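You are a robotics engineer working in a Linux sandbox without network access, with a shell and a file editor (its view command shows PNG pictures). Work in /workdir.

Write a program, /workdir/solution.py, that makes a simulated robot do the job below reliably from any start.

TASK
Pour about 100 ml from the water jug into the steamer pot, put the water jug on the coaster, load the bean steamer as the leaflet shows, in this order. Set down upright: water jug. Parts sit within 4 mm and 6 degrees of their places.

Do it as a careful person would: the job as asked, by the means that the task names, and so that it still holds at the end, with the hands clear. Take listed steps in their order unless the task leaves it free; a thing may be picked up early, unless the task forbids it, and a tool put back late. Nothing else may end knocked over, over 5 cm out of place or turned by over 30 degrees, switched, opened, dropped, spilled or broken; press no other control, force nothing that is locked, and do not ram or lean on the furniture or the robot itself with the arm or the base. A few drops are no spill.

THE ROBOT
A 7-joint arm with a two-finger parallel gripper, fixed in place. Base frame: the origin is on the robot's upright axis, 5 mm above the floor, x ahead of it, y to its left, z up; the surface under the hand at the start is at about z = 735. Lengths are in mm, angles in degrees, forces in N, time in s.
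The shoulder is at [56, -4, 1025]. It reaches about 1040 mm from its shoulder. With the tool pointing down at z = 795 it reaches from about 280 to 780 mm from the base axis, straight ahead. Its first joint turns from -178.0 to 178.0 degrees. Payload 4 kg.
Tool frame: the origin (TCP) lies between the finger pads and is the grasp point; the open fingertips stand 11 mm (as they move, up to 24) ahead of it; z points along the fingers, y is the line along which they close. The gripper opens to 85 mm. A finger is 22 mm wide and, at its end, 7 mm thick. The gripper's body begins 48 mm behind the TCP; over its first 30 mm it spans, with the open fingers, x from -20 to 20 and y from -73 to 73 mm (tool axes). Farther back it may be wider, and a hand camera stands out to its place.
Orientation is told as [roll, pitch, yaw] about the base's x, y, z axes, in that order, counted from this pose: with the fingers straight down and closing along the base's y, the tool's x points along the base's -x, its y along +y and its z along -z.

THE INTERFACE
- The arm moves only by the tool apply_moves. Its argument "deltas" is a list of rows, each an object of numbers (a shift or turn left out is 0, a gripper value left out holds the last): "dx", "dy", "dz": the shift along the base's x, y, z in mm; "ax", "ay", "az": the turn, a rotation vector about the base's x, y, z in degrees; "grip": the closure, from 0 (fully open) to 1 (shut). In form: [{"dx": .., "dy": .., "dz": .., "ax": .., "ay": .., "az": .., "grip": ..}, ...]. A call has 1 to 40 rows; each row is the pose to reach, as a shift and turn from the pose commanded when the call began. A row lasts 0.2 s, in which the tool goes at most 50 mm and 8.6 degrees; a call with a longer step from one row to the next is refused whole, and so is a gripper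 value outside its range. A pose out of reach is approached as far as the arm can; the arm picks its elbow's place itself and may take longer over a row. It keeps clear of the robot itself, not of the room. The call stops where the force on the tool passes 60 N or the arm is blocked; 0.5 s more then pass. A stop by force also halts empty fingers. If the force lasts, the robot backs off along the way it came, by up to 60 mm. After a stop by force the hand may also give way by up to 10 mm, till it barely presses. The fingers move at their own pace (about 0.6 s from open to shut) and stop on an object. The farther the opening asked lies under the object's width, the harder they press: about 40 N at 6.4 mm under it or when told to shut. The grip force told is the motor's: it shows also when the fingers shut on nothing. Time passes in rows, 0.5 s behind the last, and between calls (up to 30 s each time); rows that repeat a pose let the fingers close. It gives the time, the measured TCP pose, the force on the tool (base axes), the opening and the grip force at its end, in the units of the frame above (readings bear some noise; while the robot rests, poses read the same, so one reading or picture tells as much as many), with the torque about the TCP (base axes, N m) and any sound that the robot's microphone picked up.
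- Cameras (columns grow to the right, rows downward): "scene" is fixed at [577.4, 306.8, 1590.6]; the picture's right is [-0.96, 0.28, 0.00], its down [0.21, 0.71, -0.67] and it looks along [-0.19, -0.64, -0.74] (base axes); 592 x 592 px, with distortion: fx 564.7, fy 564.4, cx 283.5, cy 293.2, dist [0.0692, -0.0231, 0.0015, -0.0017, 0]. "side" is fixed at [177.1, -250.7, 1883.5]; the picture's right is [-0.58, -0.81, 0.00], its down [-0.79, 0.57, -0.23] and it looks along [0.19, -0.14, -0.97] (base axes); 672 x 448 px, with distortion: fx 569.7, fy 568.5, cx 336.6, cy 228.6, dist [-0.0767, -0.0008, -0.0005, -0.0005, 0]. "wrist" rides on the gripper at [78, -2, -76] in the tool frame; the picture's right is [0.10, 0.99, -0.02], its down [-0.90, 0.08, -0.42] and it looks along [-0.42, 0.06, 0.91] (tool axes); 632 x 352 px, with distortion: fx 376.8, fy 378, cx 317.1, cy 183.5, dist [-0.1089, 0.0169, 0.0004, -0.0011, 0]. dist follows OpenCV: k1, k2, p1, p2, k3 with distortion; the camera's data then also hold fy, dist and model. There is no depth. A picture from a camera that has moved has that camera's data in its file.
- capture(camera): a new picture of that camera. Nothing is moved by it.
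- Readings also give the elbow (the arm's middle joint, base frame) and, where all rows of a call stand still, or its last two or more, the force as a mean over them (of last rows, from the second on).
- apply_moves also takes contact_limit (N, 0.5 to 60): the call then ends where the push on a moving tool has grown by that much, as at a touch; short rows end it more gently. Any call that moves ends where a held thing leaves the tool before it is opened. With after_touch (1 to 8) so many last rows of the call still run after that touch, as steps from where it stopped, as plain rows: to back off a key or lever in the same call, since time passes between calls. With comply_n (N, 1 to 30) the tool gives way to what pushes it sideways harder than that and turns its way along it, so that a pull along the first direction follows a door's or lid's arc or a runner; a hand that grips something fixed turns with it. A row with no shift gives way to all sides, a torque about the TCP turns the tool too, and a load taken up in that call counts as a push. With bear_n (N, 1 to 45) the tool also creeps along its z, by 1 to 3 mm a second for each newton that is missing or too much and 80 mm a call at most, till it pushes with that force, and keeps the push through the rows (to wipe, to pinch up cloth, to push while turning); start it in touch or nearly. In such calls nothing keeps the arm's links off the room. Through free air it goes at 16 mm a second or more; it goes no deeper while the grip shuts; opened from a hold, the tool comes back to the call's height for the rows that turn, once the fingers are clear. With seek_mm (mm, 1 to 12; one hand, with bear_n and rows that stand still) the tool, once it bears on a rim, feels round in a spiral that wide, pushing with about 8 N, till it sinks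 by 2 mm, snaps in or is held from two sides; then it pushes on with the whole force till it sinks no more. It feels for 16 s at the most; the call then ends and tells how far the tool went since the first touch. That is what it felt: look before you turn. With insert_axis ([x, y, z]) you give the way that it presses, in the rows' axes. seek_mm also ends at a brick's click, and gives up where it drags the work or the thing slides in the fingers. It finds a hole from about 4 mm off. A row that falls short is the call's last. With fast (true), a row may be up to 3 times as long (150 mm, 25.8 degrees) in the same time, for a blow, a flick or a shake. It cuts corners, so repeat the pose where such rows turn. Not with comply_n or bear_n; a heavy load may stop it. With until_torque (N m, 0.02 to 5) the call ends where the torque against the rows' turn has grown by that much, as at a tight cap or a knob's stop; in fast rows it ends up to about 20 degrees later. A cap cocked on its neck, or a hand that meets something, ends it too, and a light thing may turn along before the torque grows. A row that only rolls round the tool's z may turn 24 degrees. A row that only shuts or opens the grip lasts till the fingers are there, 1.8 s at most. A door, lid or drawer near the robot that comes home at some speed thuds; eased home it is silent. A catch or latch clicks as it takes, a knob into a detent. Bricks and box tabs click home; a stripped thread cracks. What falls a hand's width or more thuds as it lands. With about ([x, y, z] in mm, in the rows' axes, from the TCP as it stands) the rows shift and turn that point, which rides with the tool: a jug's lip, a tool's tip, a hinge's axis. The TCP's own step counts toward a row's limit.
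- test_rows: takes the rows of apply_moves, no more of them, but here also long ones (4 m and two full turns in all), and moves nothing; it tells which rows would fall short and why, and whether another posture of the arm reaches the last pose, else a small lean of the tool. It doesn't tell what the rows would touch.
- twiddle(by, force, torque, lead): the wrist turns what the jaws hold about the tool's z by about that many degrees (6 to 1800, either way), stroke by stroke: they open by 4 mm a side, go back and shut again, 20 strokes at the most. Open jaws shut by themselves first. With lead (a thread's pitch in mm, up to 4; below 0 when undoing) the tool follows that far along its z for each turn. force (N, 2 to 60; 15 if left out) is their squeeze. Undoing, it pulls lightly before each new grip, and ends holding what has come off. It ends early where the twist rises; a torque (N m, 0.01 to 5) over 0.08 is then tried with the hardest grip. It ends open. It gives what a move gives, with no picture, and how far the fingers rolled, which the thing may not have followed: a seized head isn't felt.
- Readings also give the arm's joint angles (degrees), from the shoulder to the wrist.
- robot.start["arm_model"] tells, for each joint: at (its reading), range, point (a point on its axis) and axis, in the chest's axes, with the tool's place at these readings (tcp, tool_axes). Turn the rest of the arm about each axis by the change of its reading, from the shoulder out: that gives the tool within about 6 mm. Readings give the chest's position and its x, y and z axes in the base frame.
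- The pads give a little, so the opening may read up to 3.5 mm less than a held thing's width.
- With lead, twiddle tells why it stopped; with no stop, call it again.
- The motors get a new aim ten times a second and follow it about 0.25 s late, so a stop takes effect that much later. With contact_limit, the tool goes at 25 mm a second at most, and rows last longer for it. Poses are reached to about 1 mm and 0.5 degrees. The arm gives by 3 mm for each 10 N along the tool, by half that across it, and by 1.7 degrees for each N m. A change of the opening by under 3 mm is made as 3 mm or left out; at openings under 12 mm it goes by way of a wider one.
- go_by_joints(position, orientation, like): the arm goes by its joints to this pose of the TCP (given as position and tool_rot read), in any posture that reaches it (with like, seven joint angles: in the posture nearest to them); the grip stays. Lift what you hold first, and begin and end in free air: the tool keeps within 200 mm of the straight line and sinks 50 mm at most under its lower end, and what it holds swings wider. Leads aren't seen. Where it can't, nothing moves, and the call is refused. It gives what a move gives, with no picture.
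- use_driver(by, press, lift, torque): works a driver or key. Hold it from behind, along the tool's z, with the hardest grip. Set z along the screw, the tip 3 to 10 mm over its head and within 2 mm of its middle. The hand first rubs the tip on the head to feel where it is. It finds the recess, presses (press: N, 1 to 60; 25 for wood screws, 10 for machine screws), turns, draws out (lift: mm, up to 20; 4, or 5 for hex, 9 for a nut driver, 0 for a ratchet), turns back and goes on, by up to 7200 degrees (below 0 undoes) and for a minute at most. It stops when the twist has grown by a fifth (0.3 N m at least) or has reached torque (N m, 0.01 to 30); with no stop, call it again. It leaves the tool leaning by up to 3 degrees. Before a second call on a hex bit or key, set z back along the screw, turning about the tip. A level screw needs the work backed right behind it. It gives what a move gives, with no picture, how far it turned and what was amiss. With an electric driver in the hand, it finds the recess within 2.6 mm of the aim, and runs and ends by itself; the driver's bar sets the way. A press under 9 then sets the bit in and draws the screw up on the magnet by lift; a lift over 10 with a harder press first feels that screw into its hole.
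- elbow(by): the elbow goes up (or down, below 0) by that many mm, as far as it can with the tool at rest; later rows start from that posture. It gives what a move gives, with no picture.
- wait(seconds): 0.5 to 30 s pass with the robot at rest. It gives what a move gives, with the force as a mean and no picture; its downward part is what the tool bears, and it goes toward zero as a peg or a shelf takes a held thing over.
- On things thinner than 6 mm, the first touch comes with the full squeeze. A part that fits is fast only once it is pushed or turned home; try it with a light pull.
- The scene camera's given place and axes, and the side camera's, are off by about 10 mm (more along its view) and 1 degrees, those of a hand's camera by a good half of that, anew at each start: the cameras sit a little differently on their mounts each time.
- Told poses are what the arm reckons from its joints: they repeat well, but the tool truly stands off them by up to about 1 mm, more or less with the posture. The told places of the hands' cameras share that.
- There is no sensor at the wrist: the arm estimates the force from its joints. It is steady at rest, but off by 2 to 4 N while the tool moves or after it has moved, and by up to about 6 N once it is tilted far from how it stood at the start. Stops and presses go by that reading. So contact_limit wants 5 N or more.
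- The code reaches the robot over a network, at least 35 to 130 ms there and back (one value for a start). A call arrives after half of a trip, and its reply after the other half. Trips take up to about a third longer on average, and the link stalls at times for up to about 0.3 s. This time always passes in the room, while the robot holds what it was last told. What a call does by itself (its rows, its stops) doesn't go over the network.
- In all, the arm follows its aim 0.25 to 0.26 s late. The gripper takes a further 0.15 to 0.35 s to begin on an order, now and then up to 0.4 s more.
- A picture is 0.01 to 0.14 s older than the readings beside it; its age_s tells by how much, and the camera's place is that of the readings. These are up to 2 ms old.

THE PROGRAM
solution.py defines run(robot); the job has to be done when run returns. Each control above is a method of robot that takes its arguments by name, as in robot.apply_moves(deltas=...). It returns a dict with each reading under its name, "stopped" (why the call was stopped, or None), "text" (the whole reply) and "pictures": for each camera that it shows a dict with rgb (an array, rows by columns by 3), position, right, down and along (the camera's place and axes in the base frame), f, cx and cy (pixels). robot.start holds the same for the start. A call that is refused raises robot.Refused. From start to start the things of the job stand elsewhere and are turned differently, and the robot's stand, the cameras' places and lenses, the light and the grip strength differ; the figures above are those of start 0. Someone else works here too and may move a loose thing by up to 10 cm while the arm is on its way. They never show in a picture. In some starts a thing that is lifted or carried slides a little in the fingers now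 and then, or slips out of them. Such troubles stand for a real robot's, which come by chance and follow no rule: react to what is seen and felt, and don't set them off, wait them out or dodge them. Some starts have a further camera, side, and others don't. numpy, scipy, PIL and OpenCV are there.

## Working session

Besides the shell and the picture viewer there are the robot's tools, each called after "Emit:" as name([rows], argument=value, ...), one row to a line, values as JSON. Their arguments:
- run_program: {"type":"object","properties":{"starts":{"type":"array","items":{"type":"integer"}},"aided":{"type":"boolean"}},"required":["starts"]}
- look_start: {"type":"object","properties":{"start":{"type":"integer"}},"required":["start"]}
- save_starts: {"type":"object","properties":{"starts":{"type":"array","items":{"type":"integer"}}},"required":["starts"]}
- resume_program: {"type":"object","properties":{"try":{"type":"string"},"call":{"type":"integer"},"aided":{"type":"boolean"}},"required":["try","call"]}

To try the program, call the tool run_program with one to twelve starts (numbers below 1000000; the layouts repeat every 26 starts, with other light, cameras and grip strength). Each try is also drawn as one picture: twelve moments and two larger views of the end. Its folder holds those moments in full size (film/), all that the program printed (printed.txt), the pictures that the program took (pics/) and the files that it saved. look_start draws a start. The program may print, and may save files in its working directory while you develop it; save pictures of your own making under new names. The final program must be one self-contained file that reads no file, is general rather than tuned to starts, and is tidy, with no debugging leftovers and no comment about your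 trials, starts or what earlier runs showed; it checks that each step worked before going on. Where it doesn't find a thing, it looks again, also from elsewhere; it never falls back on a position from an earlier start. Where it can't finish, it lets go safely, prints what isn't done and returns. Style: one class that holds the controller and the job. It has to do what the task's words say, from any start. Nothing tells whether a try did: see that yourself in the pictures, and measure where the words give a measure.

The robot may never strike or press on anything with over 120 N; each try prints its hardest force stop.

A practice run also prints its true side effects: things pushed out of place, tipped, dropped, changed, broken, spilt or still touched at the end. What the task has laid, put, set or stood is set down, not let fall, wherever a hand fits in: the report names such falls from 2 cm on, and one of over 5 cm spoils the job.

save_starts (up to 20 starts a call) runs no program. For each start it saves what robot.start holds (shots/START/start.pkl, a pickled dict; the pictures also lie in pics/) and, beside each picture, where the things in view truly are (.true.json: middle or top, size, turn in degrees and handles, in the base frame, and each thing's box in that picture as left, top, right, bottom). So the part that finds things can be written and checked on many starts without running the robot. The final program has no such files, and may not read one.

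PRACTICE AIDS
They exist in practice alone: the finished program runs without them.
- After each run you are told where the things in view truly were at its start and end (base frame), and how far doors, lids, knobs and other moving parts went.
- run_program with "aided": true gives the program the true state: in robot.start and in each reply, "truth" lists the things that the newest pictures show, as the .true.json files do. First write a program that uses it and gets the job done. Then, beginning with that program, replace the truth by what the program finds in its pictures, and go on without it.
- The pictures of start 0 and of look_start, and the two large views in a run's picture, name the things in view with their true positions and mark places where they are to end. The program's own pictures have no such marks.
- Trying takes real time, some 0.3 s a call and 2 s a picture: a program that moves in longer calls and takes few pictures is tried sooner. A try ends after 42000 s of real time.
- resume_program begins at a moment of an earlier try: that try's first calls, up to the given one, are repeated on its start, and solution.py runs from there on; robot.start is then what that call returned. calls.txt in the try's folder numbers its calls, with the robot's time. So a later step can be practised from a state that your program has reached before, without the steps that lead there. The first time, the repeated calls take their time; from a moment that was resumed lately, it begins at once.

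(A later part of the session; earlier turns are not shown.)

```bash
cd /workdir && cat dev/motion.py dev/grasps.py
```

```text
class BeanSteamerJob:
    """Pours the water, parks the jug and loads the steamer. A step that goes wrong raises RuntimeError."""

    def __init__(self, robot):
        self.robot = robot
        self.reading = robot.start
        model = robot.start["arm_model"]
        points = np.array(robot.start["chest position"]) + np.array(model["point"] + [model["tcp"]])
        self.shoulder = at_height(points[0], points[1, 2])
        self.links = np.linalg.norm(np.diff(points[[1, 3, 5, 7]], axis=0), axis=1)
        wrist, scene = (make_view(robot.start["pictures"][name]) for name in ("wrist", "scene"))
        self.camera_place = self.axes.T @ (wrist["origin"] - self.position)
        self.camera_axes = self.axes.T @ wrist["axes"]
        self.mount_error = np.zeros(6)
        self.table = 740.0
        self.ahead = self.azimuth(on_plane(scene, [scene["lens"][:2, 2]], self.table)[0])
        self.overview = []
        self.things = {}
        self.fixtures = np.zeros((1, 4))
        self.board = None
        self.held = None
        self.water_at_start = None
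        self.divided = False

    # ------------------------------------------------------------ the arm

    @property
    def position(self):
        return pose_of(self.reading)[0]

    @property
    def axes(self):
        return pose_of(self.reading)[1]

    @property
    def opening(self):
        return self.reading["grip_width"]

    def azimuth(self, point):
        return bearing(np.asarray(point) - self.shoulder)

    def posture(self, position, axes):
        """Elbow-up joint angles for a pose, or None where they come near a limit or the wrist is nearly straight."""
        upper, fore, hand = self.links
        wrist = position - hand * axes[:, 2] - self.shoulder
        span = np.linalg.norm(wrist)
        q4 = np.arccos(np.clip((span ** 2 - upper ** 2 - fore ** 2) / (2 * upper * fore), -1, 1))
        q2 = np.arccos(wrist[2] / span) - np.arctan2(fore * np.sin(q4), upper + fore * np.cos(q4))
        q1, q2, q4 = bearing(wrist), np.degrees(q2), np.degrees(q4)
        rest = turn([0, -q2 - q4, 0]) @ turn([0, 0, -q1]) @ axes @ np.diag([-1.0, -1.0, 1.0])
        bend = 1 if axes[2, 2] < -0.5 else -1
        q5 = -bearing(bend * rest[:2, 2])
        q6 = np.degrees(np.arccos(np.clip(rest[2, 2], -1, 1)))
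        q7 = -bearing(bend * rest[2, :2] * [-1, 1])
        if not (18 < q4 < 138 and abs(q5) < max(115, 50 + q6) and 10 < q6 < 112 and abs(q7) < 160):
            return None
        return np.array([q1, q2, 0.0, q4, q5, bend * q6, q7])

    def follow(self, poses, **options):
        """Run through poses, one to a row. With a contact_limit it tells whether it touched; other stops raise."""
        start, start_axes = self.position, self.axes
        for first in range(0, len(poses), 40):
            chunk = poses[first:first + 40]
            rows = [dict(zip(("dx", "dy", "dz", "ax", "ay", "az"),
                             map(float, np.r_[position - start, turn_vector(axes @ start_axes.T)])))
                    for position, axes in chunk]
            self.reading = self.robot.apply_moves(deltas=rows, **options)
            start, start_axes = chunk[-1]
            self.check_hold()
            if self.reading["stopped"] and "contact_limit" in options:
                return True
            if self.reading["stopped"] or np.linalg.norm(self.position - start) > 15:
                raise RuntimeError(f"a move ended early ({self.reading['stopped'] or 'out of reach'})")
        return False

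    def glide(self, position, axes=None, speed=120.0, spin=30.0, **options):
        """Go straight to a pose, easing in and out."""
        start, start_axes = self.position, self.axes
        shift = position - start
        swing = np.zeros(3) if axes is None else turn_vector(axes @ start_axes.T)
        seconds = max(np.linalg.norm(shift) / speed, np.linalg.norm(swing) / spin)
        return self.follow([(start + f * shift, turn(f * swing) @ start_axes) for f in eased(seconds)], **options)

    def feel(self, position, axes, slack, speed, force=7.0):
        """Go toward a pose and tell whether that ended at a touch.

        The force reading wavers, so a touch more than slack short of the pose counts only if it comes twice.
        """
        before = np.inf
        while self.glide(position, axes, speed=speed, contact_limit=force):
            short = np.linalg.norm(position - self.position)
            if short < slack or short > before - 2:
                return True
            before = short
            self.glide(self.position + 6 * (self.position - position) / short, speed=20)
        return False

    def polar(self, position, axes):
        """A pose as azimuth, radius, height, yaw from the azimuth and the two parts of the tool's lean."""
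        tip_axis = np.cross(-UP, axes[:, 2])
        lean = np.degrees(np.arctan2(np.linalg.norm(tip_axis), -axes[2, 2]))
        swing = tip_axis / max(np.linalg.norm(tip_axis), 1e-9) * lean
        yaw = bearing((turn(-swing) @ axes)[:, 0])
        azimuth = self.azimuth(position)
        return np.r_[azimuth, level_distance(position, self.shoulder), position[2], wrap(yaw - azimuth),
                     (turn([0, 0, -yaw]) @ swing)[:2]]

    def arc(self, start, end, shares):
        """Poses on an arc round the shoulder, on which the hand turns the way that its joint allows."""
        first, last = self.polar(*start), self.polar(*end)
        return [(at_height(self.shoulder + radius * heading(azimuth), z),
                 turn([0, 0, azimuth + yaw]) @ turn([lean_x, lean_y, 0]) @ tool_axes(0))
                for azimuth, radius, z, yaw, lean_x, lean_y in first + np.outer(shares, last - first)]

    def sweep(self, position, axes, speed, spin):
        ends = (self.position, self.axes), (position, axes)
        probes = self.arc(*ends, np.linspace(0, 1, 11))
        seconds = 10 * max(max(np.linalg.norm(b[0] - a[0]) / speed, np.linalg.norm(turn_vector(b[1] @ a[1].T)) / spin)
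                           for a, b in zip(probes, probes[1:]))
        self.follow(self.arc(*ends, eased(seconds)))

    def go_by_joints(self, position, axes):
        orientation = Rotation.from_matrix(axes @ TOOL_DOWN).as_euler("xyz", degrees=True)
        self.reading = self.robot.go_by_joints(position=position.tolist(), orientation=orientation.tolist(),
                                               like=self.posture(position, axes).tolist())
        if self.reading["stopped"]:
            raise RuntimeError(f"a move ended early ({self.reading['stopped']})")

    def raise_elbow(self):
        if abs(self.reading["joint angles"][2]) > 12:
            with suppress(self.robot.Refused):
                self.reading = self.robot.elbow(by=200)

    def above(self, position, axes):
        """The point at crossing height over a position, drawn in as far as reach and room to turn the hand require."""
        high = at_height(position, max(position[2], self.table + (215 if axes[2, 2] < -0.5 else 165)))
        inward = [high - distance * heading(self.azimuth(position)) for distance in range(0, 170, 10)]
        return next((point for point in inward
                     if self.posture(point, axes) is not None and hand_room(point, axes, 85.0, self.fixtures) > 60), high)

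    def travel(self, position, axes, speed=200.0, spin=36.0):
        """Go up, across and down to a pose. An empty hand changes its posture on the way where it has to."""
        start, end = (self.above(self.position, self.axes), self.axes), (self.above(position, axes), axes)
        if np.linalg.norm(start[0] - self.position) > 5:
            self.glide(start[0], speed=0.7 * speed)
        joints = [self.posture(*pose) for pose in self.arc(start, end, np.linspace(0, 1, 9))]
        smooth = (all(q is not None for q in joints)
                  and np.abs(np.diff([self.reading["joint angles"]] + joints, axis=0)).max() < 70)
        if smooth or self.held or joints[-1] is None:
            self.sweep(*end, speed, spin)
        else:
            self.go_by_joints(*end)
        self.raise_elbow()
        if np.linalg.norm(position - self.position) > 1.5:
            self.glide(position, axes, speed=0.65 * speed)

    def room_on_way(self, position, axes, opening, posts, hover=0.0):
        """The hand's least room on its way down to a pose; negative where the arm can't go that way."""
        near = position - hover * axes[:, 2]
        way = np.vstack([np.linspace(position, near, 5), np.linspace(near, self.above(near, axes), 4)[1:]])
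        if any(self.posture(point, axes) is None for point in way[[0, 4, 7]]):
            return -100.0
        return min(hand_room(point, axes, opening, posts) for point in way)

    def posts(self, without=(), **changed):
        return np.vstack([self.fixtures] + [posts_of(name, thing) for name, thing in {**self.things, **changed}.items()
                                            if name not in without])

    # ------------------------------------------------------------ the hand

    def set_opening(self, width):
        self.reading = self.robot.apply_moves(deltas=[{"grip": float(np.clip(1 - width / 85.0, 0, 1))}])

    def check_hold(self):
        if self.held and self.opening < self.held.squeeze + 1.0:
            self.held = None
            raise RuntimeError("it slipped out of the fingers")

    def room_for(self, name, grasp, **changed):
        """The hand's room when it takes a thing or sets it down. The coaster is too flat to be in the way."""
        position, axes, opening = grasp[:3]
        posts = self.posts((name, "coaster"), **changed)
        return min(self.room_on_way(position, axes, opening, posts, HOVER),
                   hand_room(position + way_out(axes), axes, opening, posts))

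    def choose(self, name, grasp_of, choices, **changed):
        """Of (cost, arguments of grasp_of) pairs, the arguments of the cheapest grasp that has room; or None."""
        best, least = None, np.inf
        for cost, arguments in sorted(choices):
            if cost >= least:
                break
            room = self.room_for(name, grasp_of(self.things[name], *arguments), **changed)
            if room > 2 and cost + max(8 - room, 0) < least:
                best, least = arguments, cost + max(8 - room, 0)
        return best

    def take(self, name, grasp_of, arguments, refit):
        """Hover before a thing, see that it is still there, and grip it."""
        if arguments is None:
            raise RuntimeError(f"there is no room to grip the {name}")
        grasp = grasp_of(self.things[name], *arguments)
        self.set_opening(grasp.opening)
        self.travel(grasp.position - HOVER * grasp.axes[:, 2], grasp.axes)
        fresh = refit(self.snap())
        if fresh is None or fresh.quality < 0.15 or level_distance(fresh.middle, self.things[name].middle) > 5:
            raise RuntimeError(f"the {name} isn't where it was seen")
        self.things[name] = fresh
        grasp = grasp_of(fresh, *arguments)
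        self.glide(grasp.position - 0.75 * HOVER * grasp.axes[:, 2], grasp.axes, speed=50)
        if self.feel(grasp.position, grasp.axes, slack=3.0, speed=20):
            if np.linalg.norm(self.position - grasp.position) > 6:
                raise RuntimeError(f"the hand met something on its way to the {name}")
            self.glide(self.position + UP)
        self.set_opening(grasp.squeeze)
        if abs(self.opening - grasp.width) > 3.2:
            self.set_opening(grasp.opening)
            raise RuntimeError(f"the fingers didn't close on the {name}")
        self.held = grasp._replace(position=self.position, axes=self.axes)

    def pose_in_hand(self, thing, view):
        """The held thing's middle and axes when a picture was taken, if it hasn't slid since it was gripped."""
        position, axes = view["pose"]
        swing = axes @ self.held.axes.T
        return position + swing @ (thing.middle - self.held.position), swing @ turn([0, 0, thing.yaw])

    def seen_in_hand(self, name, model, view):
        """The held upright thing where a picture shows it; it may have slid between the pads."""
        middle, axes = self.pose_in_hand(self.things[name], view)
        starts = sorted((middle + view["pose"][1] @ [x, 0, z] for x in range(-16, 17, 2) for z in range(-16, 17, 2)),
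                        key=partial(agreement, [view], widened(model), axes=axes))
        seen = max((settle([view], model, start, bearing(axes[:, 0]), "xyza") for start in starts[-4:]),
                   key=lambda fit: fit.quality)
        if seen.quality < 0.13:
            raise RuntimeError(f"the {name} sits badly in the fingers")
        return seen

    def lined_up(self, name):
        """A held divider or bundle, as the pads lined it up when they closed on it."""
        middle, (along, across, _) = self.things[name].middle, self.held.axes.T
        return Sighting(middle + across * (across @ (self.held.position - middle)), bearing(along), 1.0)

    def slide_seen(self, thing, model, view):
        """How far a picture shows a held divider or bundle to have slid along itself."""
        middle, axes = self.pose_in_hand(thing, view)
        slide = max(np.arange(-14, 14, 0.25), key=lambda x: agreement([view], model, middle + x * axes[:, 0], axes))
        return slide if abs(slide) > 1.7 else 0.0

    def lower(self, position, axes, over=4.0, speed=10.0, force=7.0):
        """Lower a held thing till it is borne. Tells how far above the position that was."""
        self.feel(position - over * UP, axes, over + 3, speed, force)
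        return self.position[2] - position[2]

    def release(self, opening=None):
        opening, self.held = opening or self.held.opening, None
        self.set_opening(opening)
        self.glide(self.position + way_out(self.axes), speed=35)

    def set_down(self, grasp, **pace):
        """Carry the held thing to where the tool has a grasp's pose, and leave it there."""
        self.travel(grasp.position + 40 * UP, grasp.axes, **pace)
        self.lower(grasp.position, grasp.axes, over=10.0)
        self.release()

    def let_go(self):
        """After a failed step: put a held thing back where it was taken, and get the hand clear."""
        with suppress(RuntimeError, self.robot.Refused):
            if self.held:
                self.glide(self.position + 30 * UP, speed=30)
                self.set_down(self.held, speed=100, spin=20)
        with suppress(RuntimeError, self.robot.Refused):
            if self.held:
                self.lower(at_height(self.position, self.held.position[2]), self.axes, speed=20)
                self.release()
            else:
                self.glide(self.position + way_out(self.axes), speed=35)
            self.glide(self.above(self.position, self.axes))


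# ---------------------------------------------------------------- grasps and room for the hand

SHAPES = {"pot": [(0, 0, 70, 83), (98, 0, 60, 28), (-98, 0, 60, 28)],
          "basket": [(0, 0, 60, 83), (98, 0, 50, 28), (-98, 0, 50, 28)],
          "lid": [(0, 0, 14, 84), (0, 0, 28, 55), (0, 0, 56, 18)],
          "coaster": [(0, 0, 6, 48)],
          "jug": [(0, 0, 95, 41), (-30, 0, 95, 17), (48, 0, 89, 12), (61, 0, 89, 12)],
          "divider": [(x, 0, 0, 3) for x in range(-75, 76, 10)],
          "bundle": [(x, 0, 12, 13) for x in (-19, -7, 7, 19)],
          "leaflet": [(z / 2 + 8, y, z, 20) for z in range(25, 266, 30) for y in range(-195, 196, 30)],
          "wall": [(20000, 0, 2000, 20003)]}


def fingertip(opening):
    """How far the fingertips stand ahead of the TCP."""
    return np.interp(opening, [28, 60, 85], [23.6, 19.5, 11.0])


def hand_balls(opening):
    """The hand as balls: x, y, z and radius in the tool frame."""
    half, tip = opening / 2, fingertip(opening)
    bend = np.array([0, half + 17, tip - 53, 15])
    knuckle = np.array([0, 46 + opening / 8, -66 - opening / 4, 14])
    side = np.array([(x, half + 4 + depth / 8, tip - depth, 5 + depth / 10) for x in (-5, 5) for depth in (5, 17, 30)]
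                    + [bend, (bend + knuckle) / 2, knuckle, (0, 15, -66, 18), (55, 28, -147, 22)])
    body = [(0, 0, -100, 37), (0, 0, -135, 38), (0, 0, -175, 38), (0, 0, -220, 38), (0, 0, -265, 42),
            (0, 0, -310, 60), (83, 0, -90, 21), (-38, 0, -100, 20), (-38, 0, -118, 20)]
    return np.vstack([side, side * [1, -1, 1, 1], body])


def posts_of(name, thing):
    """A thing as upright posts: x, y, top and radius."""
    shape = np.array(SHAPES[name.split()[-1]], float)
    return np.column_stack([shape[:, :3] @ turn([0, 0, thing.yaw]).T + thing.middle, shape[:, 3]])


def hand_room(position, axes, opening, posts):
    """The least distance between the hand and any post."""
    balls = hand_balls(opening)
    centres = position + balls[:, :3] @ axes.T
    beside = np.maximum(level_distance(centres[:, None], posts) - posts[:, 3], 0)
    over = np.maximum(centres[:, 2:] - posts[:, 2], 0)
    return (np.hypot(beside, over) - balls[:, 3:]).min()


def floor_room(own, posts):
    """The least level distance between two sets of posts."""
    return (level_distance(own[:, None], posts) - posts[:, 3] - own[:, 3:]).min()


def carried(grasp, thing, middle, yaw):
    """The grasp once the thing in it has been taken to another middle and yaw."""
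    swing = turn([0, 0, yaw - thing.yaw])
    return grasp._replace(position=middle + swing @ (grasp.position - thing.middle), axes=swing @ grasp.axes)


def way_out(axes):
    """How opened fingers leave a thing. From the side they sink a little, so that a handle can't hang on them."""
    return HOVER * UP if axes[2, 2] < -0.5 else -42 * heading(bearing(axes[:, 2])) - 4 * UP


def handle_grasp(jug):
    """From the side, with one finger between the jug and its handle."""
    axes = turn(3.0 * heading(jug.yaw + 90)) @ tool_axes(jug.yaw + 90, SIDE_PITCH)
    return Grasp(jug.middle + 64 * heading(jug.yaw) + 50 * UP - 15 * axes[:, 2], axes, 19.0, 0.0, 10.0)


def body_grasp(jug, angle):
    """Round the jug's body, coming from the side at an angle to its handle."""
    axes = tool_axes(jug.yaw + angle, SIDE_PITCH)
    return Grasp(jug.middle + 64 * UP - 6 * axes[:, 2], axes, 85.0, 70.0, 76.0)


def wall_grasp(basket, angle, side, pitch):
    axes = tool_axes(basket.yaw + angle + side, pitch)
    return Grasp(basket.middle + 80.5 * heading(basket.yaw + angle) + 45 * UP - 10 * axes[:, 2], axes, 22.0, 0.0, 4.0)


def divider_grasp(divider, end, pitch):
    """Beside the slot, so that the camera sees one end."""
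    axes = tool_axes(divider.yaw + end, pitch)
    return Grasp(divider.middle + 17 * heading(divider.yaw + end) - 9 * UP - 15 * axes[:, 2], axes, 16.0, 0.0, 4.0)


def knob_grasp(lid, yaw, pitch):
    axes = tool_axes(yaw, pitch)
    return Grasp(lid.middle + KNOB_HEIGHT * UP - 12 * axes[:, 2], axes, 55.0, 0.0, 34.0)


def bundle_grasp(bundle, angle, pitch, roll, opening=35.0):
    """Across the bundle (angle 0 or 180) or over its ends (90 or -90), with the fingertips just off the surface."""
    axes = tool_axes(bundle.yaw + angle, pitch, roll)
    opening, squeeze, width = (74.0, 55.0, 59.0) if angle % 180 else (opening, 19.5, 23.5)
    droop = 11 * abs(axes[2, 0]) + (opening / 2 + 6) * abs(axes[2, 1])
    depth = min(6.0, (BUNDLE_HEIGHT - 1.5 - droop) / -axes[2, 2])
    return Grasp(bundle.middle + (depth - fingertip(width)) * axes[:, 2], axes, opening, squeeze, width)


def lean_in_basket(basket, middle, yaw):
    """The roll at which the hand passes between the rim and the dividers on its way to a bundle's middle."""
    outward = basket.yaw + 45 + 90 * np.floor((bearing(middle - basket.middle) - basket.yaw) / 90)
    aside = (middle - basket.middle - 40 * heading(outward)) @ heading(yaw + 90)
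    return float(np.clip(np.degrees(np.arctan(aside / 45)), -20, 20))
```

```bash
cd /workdir && cat dev/looks.py dev/things.py
```

```text
    # ------------------------------------------------------------ looking

    def snap(self):
        picture = self.robot.capture(camera="wrist")["pictures"]["wrist"]
        return remounted(make_view(picture, pose_of(self.reading), self.opening), self.mount_error)

    def picture_from(self, stations):
        """A picture from the first (camera place, tool axes) that the arm reaches with room to spare; or None."""
        posts = self.posts()
        for camera, axes in stations:
            position = camera - axes @ (self.camera_place + self.mount_error[:3])
            if self.room_on_way(position, axes, 85.0, posts) > 20:
                self.travel(position, axes)
                if self.opening < 80:
                    self.set_opening(85.0)
                return self.snap()
        return None

    def look(self, target, distance, yaws=None, lean=0.0):
        """A picture of a point from above it, or from as near above it as the arm gets."""
        yaws = self.azimuth(target) + np.array([0, 40, -40, 80, -80]) if yaws is None else yaws
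        tilt = bearing([self.camera_axes[2, 2], -self.camera_axes[0, 2]])
        view = self.picture_from((target - (distance + back) * tool_axes(yaw, lean + more)[:, 2],
                                  tool_axes(yaw, lean + more + tilt))
                                 for more in (0, 6, -6, 12, -12, 20, -20, 28) for back in (0, 35, 70) for yaw in yaws)
        if view is None:
            raise RuntimeError("the camera can't be brought over a thing")
        return view

    def survey(self, again=False):
        """Pictures of the whole table from a high arc round the robot; again takes them from other places."""
        stations = [(angle, 450, 36) for angle in (50, 25, 0, -25, -50)]
        if again:
            stations = [(angle, 450, pitch) for angle in (-62, -37, -12, 12, 37, 62) for pitch in (15, 42)]
        views = [self.picture_from((at_height(self.shoulder + radius * heading(self.ahead + angle), self.table + 500),
                                    tool_axes(self.ahead + angle, pitch - less)) for less in (0, 5, 10))
                 for angle, radius, pitch in stations]
        self.overview = [view for view in views if view is not None]

    def whole_table(self, height=0.0):
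        return level_grid(at_height(self.shoulder + 550 * heading(self.ahead), self.table + height), 660, 2.0)

    def find_fixtures(self):
        """Note the wall beside the table and the leaflet on it, which the hand has to stay clear of."""
        middle, aside = at_height(self.shoulder + 480 * heading(self.ahead), self.table), self.ahead - 90
        across = middle + np.arange(200, 900, 4)[:, None] * heading(aside)
        behind = level_grid(middle + 260 * heading(self.ahead), 300, 15).reshape(-1, 3)
        found = {"wall": search(self.overview, WALL, across, aside + np.arange(-40, 41, 1.5)),
                 "leaflet": search(self.overview, LEAFLET, behind, self.ahead + np.arange(-40, 41, 4))}
        self.fixtures = np.vstack([np.zeros(4)] + [posts_of(*item) for item in found.items() if item[1].quality > 0.3])

    def calibrate_camera(self):
        """Find the wrist camera's true mounting and the table's height from views of the basket's holes."""
        self.mount_error = np.zeros(6)
        self.go_by_joints(at_height(self.shoulder + 450 * heading(self.ahead), self.table + 370), tool_axes(self.ahead))
        self.survey(again=bool(self.overview))
        self.find_fixtures()
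        found = [(view, match_holes(view, self.table + 4)) for view in self.overview]
        view, holes = max(found, key=lambda pair: len(pair[1][0]) if pair[1] else 0)
        if holes is None:
            raise RuntimeError("the basket isn't in sight")
        floor = level_pattern(view, holes, self.table + 4)[0]
        sightings = []
        for yaw, pitch, roll, aside in ((0, 25, 0, 0), (0, 25, 27, -80), (80, 5, -8, 70), (80, 48, -10, 0),
                                        (0, 25, -27, 80), (-80, 5, 8, -70), (-80, 48, 10, 0), (0, 20, 0, 0)):
            choices = [tool_axes(self.azimuth(floor) + share * yaw, pitch, roll) for share in (1, 0.75, 0.5)]
            view = self.picture_from((floor - axes @ self.camera_axes @ [aside, -10, 280], axes) for axes in choices)
            holes = view and match_holes(view, floor[2], floor)
            if holes:
                sightings.append((view, holes))
        if len(sightings) < 5:
            raise RuntimeError("too few pictures show the basket's holes")
        error, floor, misfit = calibrate(sightings, floor[2])
        if misfit.max() > 5:
            raise RuntimeError("the pictures of the basket disagree")
        self.mount_error, self.table = error, floor[2] - 4
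        self.overview = [remounted(view, error) for view in self.overview]
        self.things["basket"] = fit_basket(remounted(sightings[-1][0], error), floor - 4 * UP)

    def inspect_round(self, name, place):
        """Look down on the pot, lid, coaster or jug near a place."""
        places, fit, height, least = ROUND_THINGS[name]
        view = self.look(place + height * UP, 250)
        fits = [fit([view], near) for near in places([view], level_grid(place, 230, 2.0))[:3]]
        fits = [fit for fit in fits
                if fit.quality > least and (name != "pot" or fit_basket(view, fit.middle, 20) is None)]
        return max(fits, key=lambda fit: fit.quality, default=None), view

    def inspect_basket(self, name, place):
        view = self.look(place, 260)
        if self.divided:
            return fit_divided_basket(view, at_height(place, self.table + 60), self.things[name].yaw), view
        for height in sorted((self.table, self.table + 60), key=lambda z: abs(z - place[2])):
            basket = fit_basket(view, at_height(place, height))
            if basket:
                return basket, view
        return None, view

    def inspect_divider(self, name, place):
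        azimuth = self.azimuth(place)
        yaw = azimuth + wrap(self.things[name].yaw - azimuth, 180) if name in self.things else azimuth
        view = self.look(place, 230, [yaw, yaw + 90, yaw - 90])
        fits = [settle([view], divider_model(DIVIDERS[name]), middle, yaw, "xya")
                for middle, yaw, quality in find_dividers([view], level_grid(place, 220, 1.5), DIVIDERS[name])[:3]
                if quality > 0.25]
        return next((fit for fit in fits if fit.quality > 0.2), None), view

    def inspect_bundle(self, name, place):
        """The clearest bundle near a place, on the table or in the basket, that isn't one of the others."""
        view, fits = self.look(place, 220), []
        for height, model, loose in ((14, BUNDLE, True), (64 + BUNDLE_HEIGHT, SHADED_BUNDLE, False)):
            middle = at_height(place, self.table + height)
            starts = find_bundles([view], level_grid(middle, 160, 1.5))[:6]
            starts.append(Sighting(middle, best_yaw([view], widened(model), middle, range(0, 180, 4)), 0.0))
            fits += [settle([view], model, start.middle, start.yaw, "xya") for start in starts
                     if self.in_basket(start.middle) != loose]
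        fits = [fit for fit in fits if fit.quality > 0.34 and self.may_be(name, fit.middle)]
        return max(fits, key=lambda fit: fit.quality - level_distance(fit.middle, place) / 300, default=None), view

    def on_table(self, place):
        """Whether a place is within reach, and neither behind the leaflet nor in the wall."""
        way = np.column_stack([np.linspace(self.shoulder, place, 40), np.zeros(40)])
        return 280 < level_distance(place, self.shoulder) < 990 and floor_room(way, self.fixtures) > 0

    def in_basket(self, place):
        return level_distance(place, self.things["basket"].middle) < 90

    def may_be(self, name, place):
        """Whether no other bundle is known to lie at a place."""
        return all(level_distance(place, self.things[other].middle) > 18
                   for other in BUNDLES if other in self.things and other != name)

    def likely_places(self, name):
        """Where the overview suggests that a thing is."""
        if name in ROUND_THINGS:
            places = ROUND_THINGS[name][0](self.overview, self.whole_table())
        elif name in DIVIDERS:
            places = [seen.middle for seen in find_dividers(self.overview, self.whole_table(48), DIVIDERS[name])]
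            places[1:1] = [self.things[other].middle for other in DIVIDERS if other in self.things]
        elif name in BUNDLES:
            places = [middle for middle, _, quality in find_bundles(self.overview, self.whole_table(14))
                      if quality > 0.17 and not self.in_basket(middle) and self.may_be(name, middle)]
        else:
            places = [place for grid in map(self.whole_table, (0, 60))
                      for place in best_places(ring_score(self.overview, grid + 60 * UP, 80.5), grid, 0.45)[:2]]
        return list(filter(self.on_table, places))[:4]

    def places_to_try(self, name):
        """Where a thing was last seen, then where pictures from more and more viewpoints suggest it."""
        if name in self.things:
            yield self.things[name].middle
            if name in SEATS and self.things["basket"].middle[2] > self.table + 30:
                yield self.things["basket"].middle + SEATS[name] * UP
            self.survey()
        yield from self.likely_places(name)
        self.overview += [self.look(at_height(self.things[other].middle, self.table), 430)
                          for other in ("coaster", "jug", "pot") if other in self.things]
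        yield from self.likely_places(name)
        self.survey(again=True)
        yield from self.likely_places(name)

    def locate(self, name):
        """See where a thing is now, from right above it. Gives the thing and the picture."""
        inspect = (self.inspect_round if name in ROUND_THINGS else self.inspect_divider if name in DIVIDERS
                   else self.inspect_bundle if name in BUNDLES else self.inspect_basket)
        for place in self.places_to_try(name):
            for _ in range(4):
                thing, view = inspect(name, place)
                if thing is None or not self.on_table(thing.middle):
                    break
                self.things[name] = thing
                if level_distance(thing.middle, place) < (4 if name in DIVIDERS else 20):
                    return thing, view
                place = thing.middle
        raise RuntimeError(f"the {name} isn't in sight")

    def find_things(self):
        self.find_fixtures()
        for name in ("lid", "pot", *DIVIDERS, "jug", "coaster", *BUNDLES):
            if name not in self.things:
                self.locate(name)
        self.board = np.array([np.r_[self.things[name].middle, 135] for name in DIVIDERS])


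# ---------------------------------------------------------------- outlines

def clear_of_hand(view):
    """Picture of ones, with zeros at the border and where the fingers are."""
    if "clear" not in view:
        clear = np.zeros(view["rgb"].shape[:2], np.float32)
        clear[2:-2, 2:-2] = 1
        if view["pose"] is not None:
            position, axes = view["pose"]
            half, tip = view["opening"] / 2, np.interp(view["opening"], [28, 60, 85], [25, 21, 14])
            finger = [(13, half - 2, tip), (13, half + 11, tip), (14, half - 2, tip - 40), (15, half + 18, tip - 45)]
            link = finger[2:] + [(21, 8, -55), (21, 30 + half, -55)]
            for side in (1, -1):
                for part in (finger, link):
                    corners = np.array([(sign * x, side * y, z) for x, y, z in part for sign in (1, -1)])
                    pixels = project(view, position + corners @ axes.T).astype(np.int32)
                    cv2.fillConvexPoly(clear, cv2.convexHull(pixels), 0)
        view["clear"] = clear
    return view["clear"]


def level_grid(middle, half, step):
    """Points of a level square round a middle; rows run along y, columns along x."""
    ticks = np.arange(-int(half / step), int(half / step) + 1) * step
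    x, y = np.meshgrid(ticks, ticks)
    return np.stack([x, y, np.zeros_like(x)], -1) + middle


def seen_at(view, points):
    """Log colours of points, and whether they are in sight."""
    pixels = project(view, points)
    return sample(view["tone"], pixels), sample(clear_of_hand(view), pixels) > 0.99


def correlate(image, kernel):
    return cv2.filter2D(image.astype(np.float32), -1, kernel.astype(np.float32), borderType=cv2.BORDER_CONSTANT)


def ring_score(views, grid, radius):
    """For each grid point as a middle, how much of a level circle is followed by edges."""
    step = grid[0, 1, 0] - grid[0, 0, 0]
    offsets = level_grid(np.zeros(3), radius + 4 * step, step)
    angle = np.arctan2(offsets[..., 1], offsets[..., 0])
    ring = np.exp(-0.5 * ((np.linalg.norm(offsets, axis=-1) - radius) / step) ** 2)
    ring /= ring.sum()
    total = shown = 0.0
    for view in views:
        tone, clear = seen_at(view, grid)
        clear = ndimage.binary_erosion(clear, np.ones((3, 3)))
        gx, gy = cv2.Sobel(tone, -1, 1, 0) / 8, cv2.Sobel(tone, -1, 0, 1) / 8
        weight = clear / ((gx * gx + gy * gy).sum(2) + 0.003)
        total += correlate((gx * gx - gy * gy).sum(2) * weight, ring * np.cos(2 * angle))
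        total += correlate((2 * gx * gy).sum(2) * weight, ring * np.sin(2 * angle))
        shown += correlate(clear, ring)
    return total / np.maximum(shown, 0.9)


def disc_contrast(views, grid, radius, mix):
    """For each grid point as a middle, by how much a mix of log colours is higher in a disc than round it."""
    step = grid[0, 1, 0] - grid[0, 0, 0]
    distance = np.linalg.norm(level_grid(np.zeros(3), radius + 12, step), axis=-1)
    total = shown = 0.0
    for view in views:
        tone, clear = seen_at(view, grid)
        total, shown = total + (tone @ np.array(mix)) * clear, shown + clear
    means, enough = [], True
    for area in (distance < radius - 2, np.abs(distance - radius - 8) < 4):
        share = correlate(shown, area / area.sum())
        means.append(correlate(total, area / area.sum()) / np.maximum(share, 1e-3))
        enough &= share > 0.5
    return (means[0] - means[1]) * enough


def best_places(score, grid, least, apart=30.0):
    """The grid points where a score peaks above a least value, the best first."""
    size = 2 * int(apart / (grid[0, 1, 0] - grid[0, 0, 0])) + 1
    peaks = (score == ndimage.maximum_filter(score, size)) & (score > least)
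    return list(grid[peaks][np.argsort(-score[peaks])])


def best_sightings(scores, yaws, grid, least, apart):
    """The same, for a score that was taken at several yaws."""
    found = []
    for place in best_places(scores.max(0), grid, least, apart):
        column, row = np.round((place - grid[0, 0])[:2] / (grid[0, 1, 0] - grid[0, 0, 0])).astype(int)
        found.append(Sighting(place, yaws[scores[:, row, column].argmax()], scores[:, row, column].max()))
    return found
< truncated lines 273-281 >
... mix)
    return np.stack([points - outward, points + outward, mix], 1)


def lines(points, across, mix):
    """Part of a model: at each point, a mix of log colours is higher than on both sides."""
    half = np.array(across) / 2
    return np.vstack([edges(points + half, half, mix), edges(points - half, -half, mix)])


def mirrored(*parts):
    """A model made of a quarter and its mirror images in x and y."""
    quarter = np.vstack(parts)
    return np.vstack([quarter * [[x, y, 1], [x, y, 1], [1, 1, 1]] for x in (1, -1) for y in (1, -1)])


def placed(model, height, yaw):
    """A model raised and turned."""
    return np.concatenate([model[:, :2] @ turn([0, 0, yaw]).T + height * UP, model[:, 2:]], 1)


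def agreement(views, model, middle, axes, least_shown=0.5):
    """How well, from 0 to 1, the views show a model in a pose; there may be many middles."""
    points, mix = model[:, :2] @ axes.T + np.asarray(middle)[..., None, None, :], model[:, 2]
    total = shown = 0.0
    for view in views:
        tone, clear = seen_at(view, points)
        change, clear = tone[..., 0, :] - tone[..., 1, :], clear.all(-1)
        step = np.where(mix.any(1), (change * mix).sum(-1), np.linalg.norm(change, axis=-1))
        total, shown = total + (soften(step) * clear).sum(-1), shown + clear.sum(-1)
    return total / np.maximum(shown, least_shown * len(model))


def climb(score, start, steps):
    """The nearest peak of a score, and its height."""
    start = np.asarray(start, float)
    for share in (1.0, 0.4):
        simplex = np.vstack([start, start + share * np.diag(np.broadcast_to(steps, start.shape))])
        found = optimize.minimize(lambda x: -score(x), start, method="Nelder-Mead",
                                  options={"initial_simplex": simplex, "xatol": 0.05, "fatol": 1e-3})
        start = found.x
    return start, -found.fun


def widened(model):
    """A model that also takes edges a little off their places."""
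    return edges(model[:, :2].mean(1), model[:, 1] - model[:, 0], model[:, 2])


def refine(views, model, middle, axes, moves):
    """The blend of moves (rows of a shift and a turn) that fits a model best, and how well it then fits."""
    def score(x, shape):
        change = x @ moves
        return agreement(views, shape, middle + change[:3], turn(change[3:]) @ axes)

    x, _ = climb(partial(score, shape=widened(model)), np.zeros(len(moves)), 2.0)
    x, quality = climb(partial(score, shape=model), x, 0.7)
    return x @ moves, quality


def settle(views, model, middle, yaw=0.0, free="xy"):
    """Fit an upright model from a rough pose; free names what may change of x, y, z and the angle a."""
    moves = np.eye(6)[[{"x": 0, "y": 1, "z": 2, "a": 5}[name] for name in free]]
    change, quality = refine(views, model, middle, turn([0, 0, yaw]), moves)
    return Sighting(middle + change[:3], yaw + change[5], quality)


def confirmed(view, model, thing):
    """A thing as it was seen before, if a new view still shows it there; or None."""
    seen = settle([view], model, thing.middle, thing.yaw)
    return thing if seen.quality > 0.15 and level_distance(seen.middle, thing.middle) < 8 else None


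def search(views, model, middles, yaws):
    """Fit a coarse upright model from the best of many middles and yaws."""
    scores = np.array([agreement(views, model, middles, turn([0, 0, yaw])) for yaw in yaws])
    row, column = np.unravel_index(scores.argmax(), scores.shape)
    return settle(views, model, middles[column], yaws[row], "xya")


def best_yaw(views, model, middle, yaws):
    return max(yaws, key=lambda yaw: agreement(views, model, middle, turn([0, 0, yaw])))


# ---------------------------------------------------------------- the things

AROUND = heading(np.arange(0.0, 360.0, 4.0))
LIGHT, DARK = np.full(3, 1 / 3), np.full(3, -1 / 3)
RED, GREEN, BLUE, YELLOW = (1, -1, 0), (-1, 1, 0), (-0.8, 0, 1), (0, 1, -0.7)
DIVIDERS = {"blue divider": BLUE, "yellow divider": YELLOW}
BUNDLES = {"first bundle": 45, "second bundle": 135, "third bundle": -45, "fourth bundle": -135}
SEATS = {"lid": 52.0, **dict.fromkeys(DIVIDERS, 44.0), **dict.fromkeys(BUNDLES, 4 + BUNDLE_HEIGHT)}


def handles_model(height):
    return mirrored(lines([(x, 22.3, height) for x in range(88, 106, 2)], (0, 4.5, 0), DARK),
                    lines([(112, y, height) for y in range(2, 16, 3)], (4.5, 0, 0), DARK))


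def divider_model(colour):
    """The top edge of a divider, about its middle."""
    return mirrored(edges([(x, 2, 0) for x in range(6, 76, 4)], (0, 0.9, 0), colour),
                    edges([(77, y, 0) for y in np.linspace(0, 0.9, 4)], (1.2, 0, 0), colour))


def divider_end_model(colour):
    """The lower corner of a divider's end, as the wrist camera sees it when the divider is held."""
    hue = np.array(colour) - np.mean(colour)
    return np.vstack([lines([(x, 0, -31) for x in np.arange(66, 77.5, 0.5)], (0, 5, 0), hue),
                      lines([(x, 0, -31) for x in np.arange(77.5, 85, 0.25)], (0, 5, 0), -hue)])


def bundle_model(side_mix):
    """The band, sides and ends of a bundle, about its middle."""
    return mirrored(edges([(5.2, y, np.sqrt(144 - y * y)) for y in np.arange(0.5, 9)], (-1.2, 0, 0), GREEN),
                    edges([(x, 11.9, 0) for x in range(8, 25, 2)], (0, 1.2, 0), side_mix),
                    edges([(29, y, 4) for y in (2, 6)], (2, 0, 0), GREEN))


def jug_model():
    angle = np.arange(-180.0, 180.0, 4.0)
    radius = 39 + 7.3 * np.exp(-((180 - np.abs(angle)) / 21) ** 2)
    handle = np.vstack([edges([(x, side * 10.3, 85) for x in range(45, 66)], (0, side, 0), BLUE) for side in (1, -1)])
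    return np.vstack([lines(radius[:, None] * heading(angle) + 93.5 * UP, 2 * heading(angle), BLUE), handle])


POT_RIM = lines(80 * AROUND + 69.5 * UP, 2.5 * AROUND, LIGHT)
POT = np.vstack([POT_RIM, handles_model(56)])
BASKET_HANDLES = handles_model(46)
DIVIDED_BASKET = np.vstack([placed(POT_RIM, -10, 0), placed(divider_model(BLUE), 44, 90),
                            placed(divider_model(YELLOW), 44, 0)])
LID = np.vstack([edges(17.5 * AROUND + 55.5 * UP, AROUND), edges(72 * AROUND + 12 * UP, AROUND),
                 edges(83.3 * AROUND + 8 * UP, AROUND)])
COASTER = edges(48 * AROUND + 5 * UP, 1.2 * AROUND, RED)
JUG = jug_model()
WALL = lines([(0, y, 0) for y in range(-180, 181, 20)], (14, 0, 0), DARK)
LEAFLET = np.vstack([edges([(0, y, 0) for y in range(-195, 196, 30)], (-10, 0, 0), (-1, 0, 1))]
                    + [edges([(0.55 * z, side * 210, z) for z in range(15, 120, 20)], (0, side * 10, 0), (-1, 0, 1))
                       for side in (1, -1)])
BUNDLE = bundle_model(GREEN)
SHADED_BUNDLE = np.vstack([bundle_model((-1, 0.7, 0)),
                           mirrored(lines([(x, 0, 8.5) for x in (15, 20, 25)], (0, 2, 0), DARK))])


def pot_places(views, grid):
    return best_places(ring_score(views, grid + 70 * UP, 80.5), grid, 0.5)


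def lid_places(views, grid):
    knob = np.clip(disc_contrast(views, grid + 54 * UP, 17, DARK), -0.2, 0.6)
    rings = ring_score(views, grid + 8 * UP, 83.3) + ring_score(views, grid + 12 * UP, 72)
    return best_places(rings + knob, grid, 1.0)


def coaster_places(views, grid):
    red = np.minimum(disc_contrast(views, grid + 6 * UP, 48, RED), 0.4)
    return best_places(ring_score(views, grid + 6 * UP, 48) + red, grid, 0.6)


def jug_places(views, grid):
    blue = np.minimum(disc_contrast(views, grid + 70 * UP, 40, (-1, 0, 1)), 0.4)
    return best_places(ring_score(views, grid + 95 * UP, 39.5) + blue, grid, 0.5)


def fit_pot(views, place):
    rim = settle(views, POT_RIM, place)
    return settle(views, POT, rim.middle, best_yaw(views, POT, rim.middle, range(0, 180, 2)), "xya")


def fit_leaning_lid(views, knobs):
    """The lid's knob, its axes and how well it fits, from the best of many leans and places of the knob."""
    model, fits = placed(LID, -KNOB_HEIGHT, 0), []
    leans = [turn([x, y, 0]) for x in range(-12, 13, 2) for y in range(-12, 13, 2) if np.hypot(x, y) < 13]
    scores = np.array([agreement(views, widened(model)[::2], knobs, lean) for lean in leans])
    for row, column in zip(*np.unravel_index(np.argsort(-scores, axis=None)[:3], scores.shape)):
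        change, quality = refine(views, model, knobs[column], leans[row], np.eye(6)[:5])
        fits.append((knobs[column] + change[:3], turn(change[3:]) @ leans[row], quality))
    return max(fits, key=lambda fit: fit[2])


def fit_lid(views, place):
    """The lid lying flat; or, where it lies askew, as placed by its knob."""
    flat = settle(views, LID, place)
    if 0.4 < flat.quality < 0.65:
        knob, axes, quality = fit_leaning_lid(views, level_grid(flat.middle + KNOB_HEIGHT * UP, 12, 2.0).reshape(-1, 3))
        if lean_of(axes) > 2 and quality > 0.62:
            return Sighting(knob - KNOB_HEIGHT * UP, 0.0, quality)
    return flat


def fit_coaster(views, place):
    return settle(views, COASTER, place)


def fit_jug(views, place):
    fits = [settle(views, JUG, place, best_yaw(views, JUG, place, range(first, first + 90, 2)), "xya")
            for first in range(0, 360, 90)]
    best = max(fits, key=lambda fit: fit.quality)
    return settle(views, JUG, best.middle, best_yaw(views, JUG, best.middle, range(360)), "xya")


ROUND_THINGS = {"pot": (pot_places, fit_pot, 95, 0.4), "lid": (lid_places, fit_lid, 40, 0.55),
                "coaster": (coaster_places, fit_coaster, 20, 0.3), "jug": (jug_places, fit_jug, 50, 0.22)}


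def seen_near(name, view, known):
    """The best fit of a round thing at its known place or where someone may have moved it."""
    places, fit, _, _ = ROUND_THINGS[name]
    nearby = [near for near in places([view], level_grid(known, 200, 2.0)) if level_distance(near, known) < 125]
    return max((fit([view], near) for near in [known] + nearby[:2]), key=lambda seen: seen.quality)


def fit_basket(view, foot, reach=130.0, near_yaw=None):
    """The basket's foot and the yaw of its handles, where its foot is near a place; or None."""
    holes = match_holes(view, foot[2] + 4, foot, reach, least=20)
    if holes is None:
        return None
    middle, yaw = level_pattern(view, holes, foot[2] + 4)
    middle = middle - 4 * UP
    if near_yaw is None:
        near_yaw = best_yaw([view], BASKET_HANDLES, middle, (yaw, yaw + 90))
    return Sighting(middle, near_yaw + wrap(yaw - near_yaw, 90), len(holes[0]) / len(hole_pattern()))


def fit_divided_basket(view, foot, yaw):
    """The basket near a pose, by its rim and the cross of its dividers; or None."""
    grid = level_grid(foot, 210, 2.0)
    fits = [settle([view], DIVIDED_BASKET, place, best_yaw([view], DIVIDED_BASKET, place, yaw + np.arange(-44, 45)), "xya")
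            for place in [foot] + best_places(ring_score([view], grid + 60 * UP, 80.5), grid, 0.3)[:1]]
    return max((fit for fit in fits if fit.quality > 0.25), key=lambda fit: fit.quality, default=None)


def find_dividers(views, grid, colour):
    """The top edges of dividers of a colour, at the grid's height, the likeliest first."""
    step, size = grid[0, 1, 0] - grid[0, 0, 0], len(grid)
    sights = [seen_at(view, grid) for view in views]
    maps = [np.where(clear, tone @ np.array(colour), np.nan).astype(np.float32) for tone, clear in sights]
    yaws, scores = np.arange(0.0, 180.0, 2.5), []
    for yaw in yaws:
        warp = cv2.getRotationMatrix2D((size // 2, size // 2), yaw, 1.0)
        total = shown = 0.0
        for image in maps:
            image = cv2.warpAffine(image, warp, (size, size), borderValue=np.nan)
            for gap in (round(6 / step), round(14 / step)):
                ridge = image - np.maximum(np.roll(image, gap, 0), np.roll(image, -gap, 0))
                ridge[:gap] = ridge[-gap:] = np.nan
                total, shown = total + np.nan_to_num(soften(ridge)), shown + np.isfinite(ridge)
        ridge = (total / np.maximum(shown, 1)).astype(np.float32)
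        own, longer = (cv2.blur(ridge, (round(length / step) | 1, 1), borderType=cv2.BORDER_CONSTANT)
                       for length in (154, 185))
        scores.append(cv2.warpAffine(2 * own - 1.2 * longer, cv2.invertAffineTransform(warp), (size, size)))
    return best_sightings(np.array(scores), yaws, grid, 0.1, 40.0)


def find_bundles(views, grid):
    """The bundles whose middles lie at about the grid's height, the clearest first."""
    step = grid[0, 1, 0] - grid[0, 0, 0]
    total = shown = 0.0
    for view in views:
        tone, clear = seen_at(view, grid + 6 * UP)
        weight = clear * np.exp(-level_distance(grid, view["origin"]) / 60)
        total, shown = total + weight * (tone[..., 1] - tone[..., ::2].max(-1)), shown + weight
    green = np.where(shown > 0, total / np.maximum(shown, 1e-30), -0.2).astype(np.float32)
    green = cv2.GaussianBlur(green, (0, 0), 2 / step)

    def beside(yaw, along, across):
        x, y, _ = np.round((along * heading(yaw) + across * heading(yaw + 90)) / step).astype(int)
        return np.roll(green, (-y, -x), (0, 1))

    yaws, scores = np.arange(0.0, 180.0, 10.0), []
    for yaw in yaws:
        beans = np.minimum(*(np.mean([beside(yaw, end * x, y) for x in (12, 22) for y in (-6, 6)], 0)
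                             for end in (1, -1)))
        band = np.maximum(beside(yaw, 0, 5), beside(yaw, 0, -5))
        ground = np.mean([beside(yaw, x, y) for x in (-16, 16) for y in (-19, 19)], 0)
        scores.append(np.minimum(np.minimum((beans - band) / 2, beans - ground), beans + 0.12))
    return best_sightings(np.array(scores), yaws, grid, 0.1, 16.0)


def refit_bundle(views, bundle):
    """A bundle's place and height from two views, if both show it there."""
    fit = max((settle(views, BUNDLE, bundle.middle + rise * UP, bundle.yaw, "xyza") for rise in (-3, 5)),
              key=lambda fit: fit.quality)
    return fit._replace(quality=min(agreement([view], BUNDLE, fit.middle, turn([0, 0, fit.yaw])) for view in views))


# ---------------------------------------------------------------- the water

def jug_radius(height):
    return 31.05 + 0.07 * height


def water_volume(level):
    """Millilitres in the upright jug at a level over its foot."""
    return np.pi * (jug_radius(level) ** 3 - jug_radius(2.5) ** 3) / (3 * 0.07) / 1000


def water_level(views, foot, lowest=8.0):
    """The height of the water's dark edge over the jug's foot, and how clear it is."""
    levels = np.arange(lowest, 80.0, 0.25)
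    scores = [agreement(views, lines((jug_radius(level) - 1.2) * AROUND + level * UP, 1.3 * AROUND, DARK), foot,
                        np.eye(3)) for level in levels]
    return levels[np.argmax(scores)], max(scores)


def volume_kept(tilt):
    """Millilitres that stay in the jug when it is tipped over its spout by so many degrees."""
    height = np.arange(2.75, JUG_HEIGHT, 0.5)
    radius = jug_radius(height)
    edge = np.clip((LIP_RADIUS - (JUG_HEIGHT - height) / np.tan(np.radians(tilt))) / radius, -1, 1)
    return np.sum(radius ** 2 * (np.arccos(edge) - edge * np.sqrt(1 - edge ** 2))) * 0.5 / 1000
```

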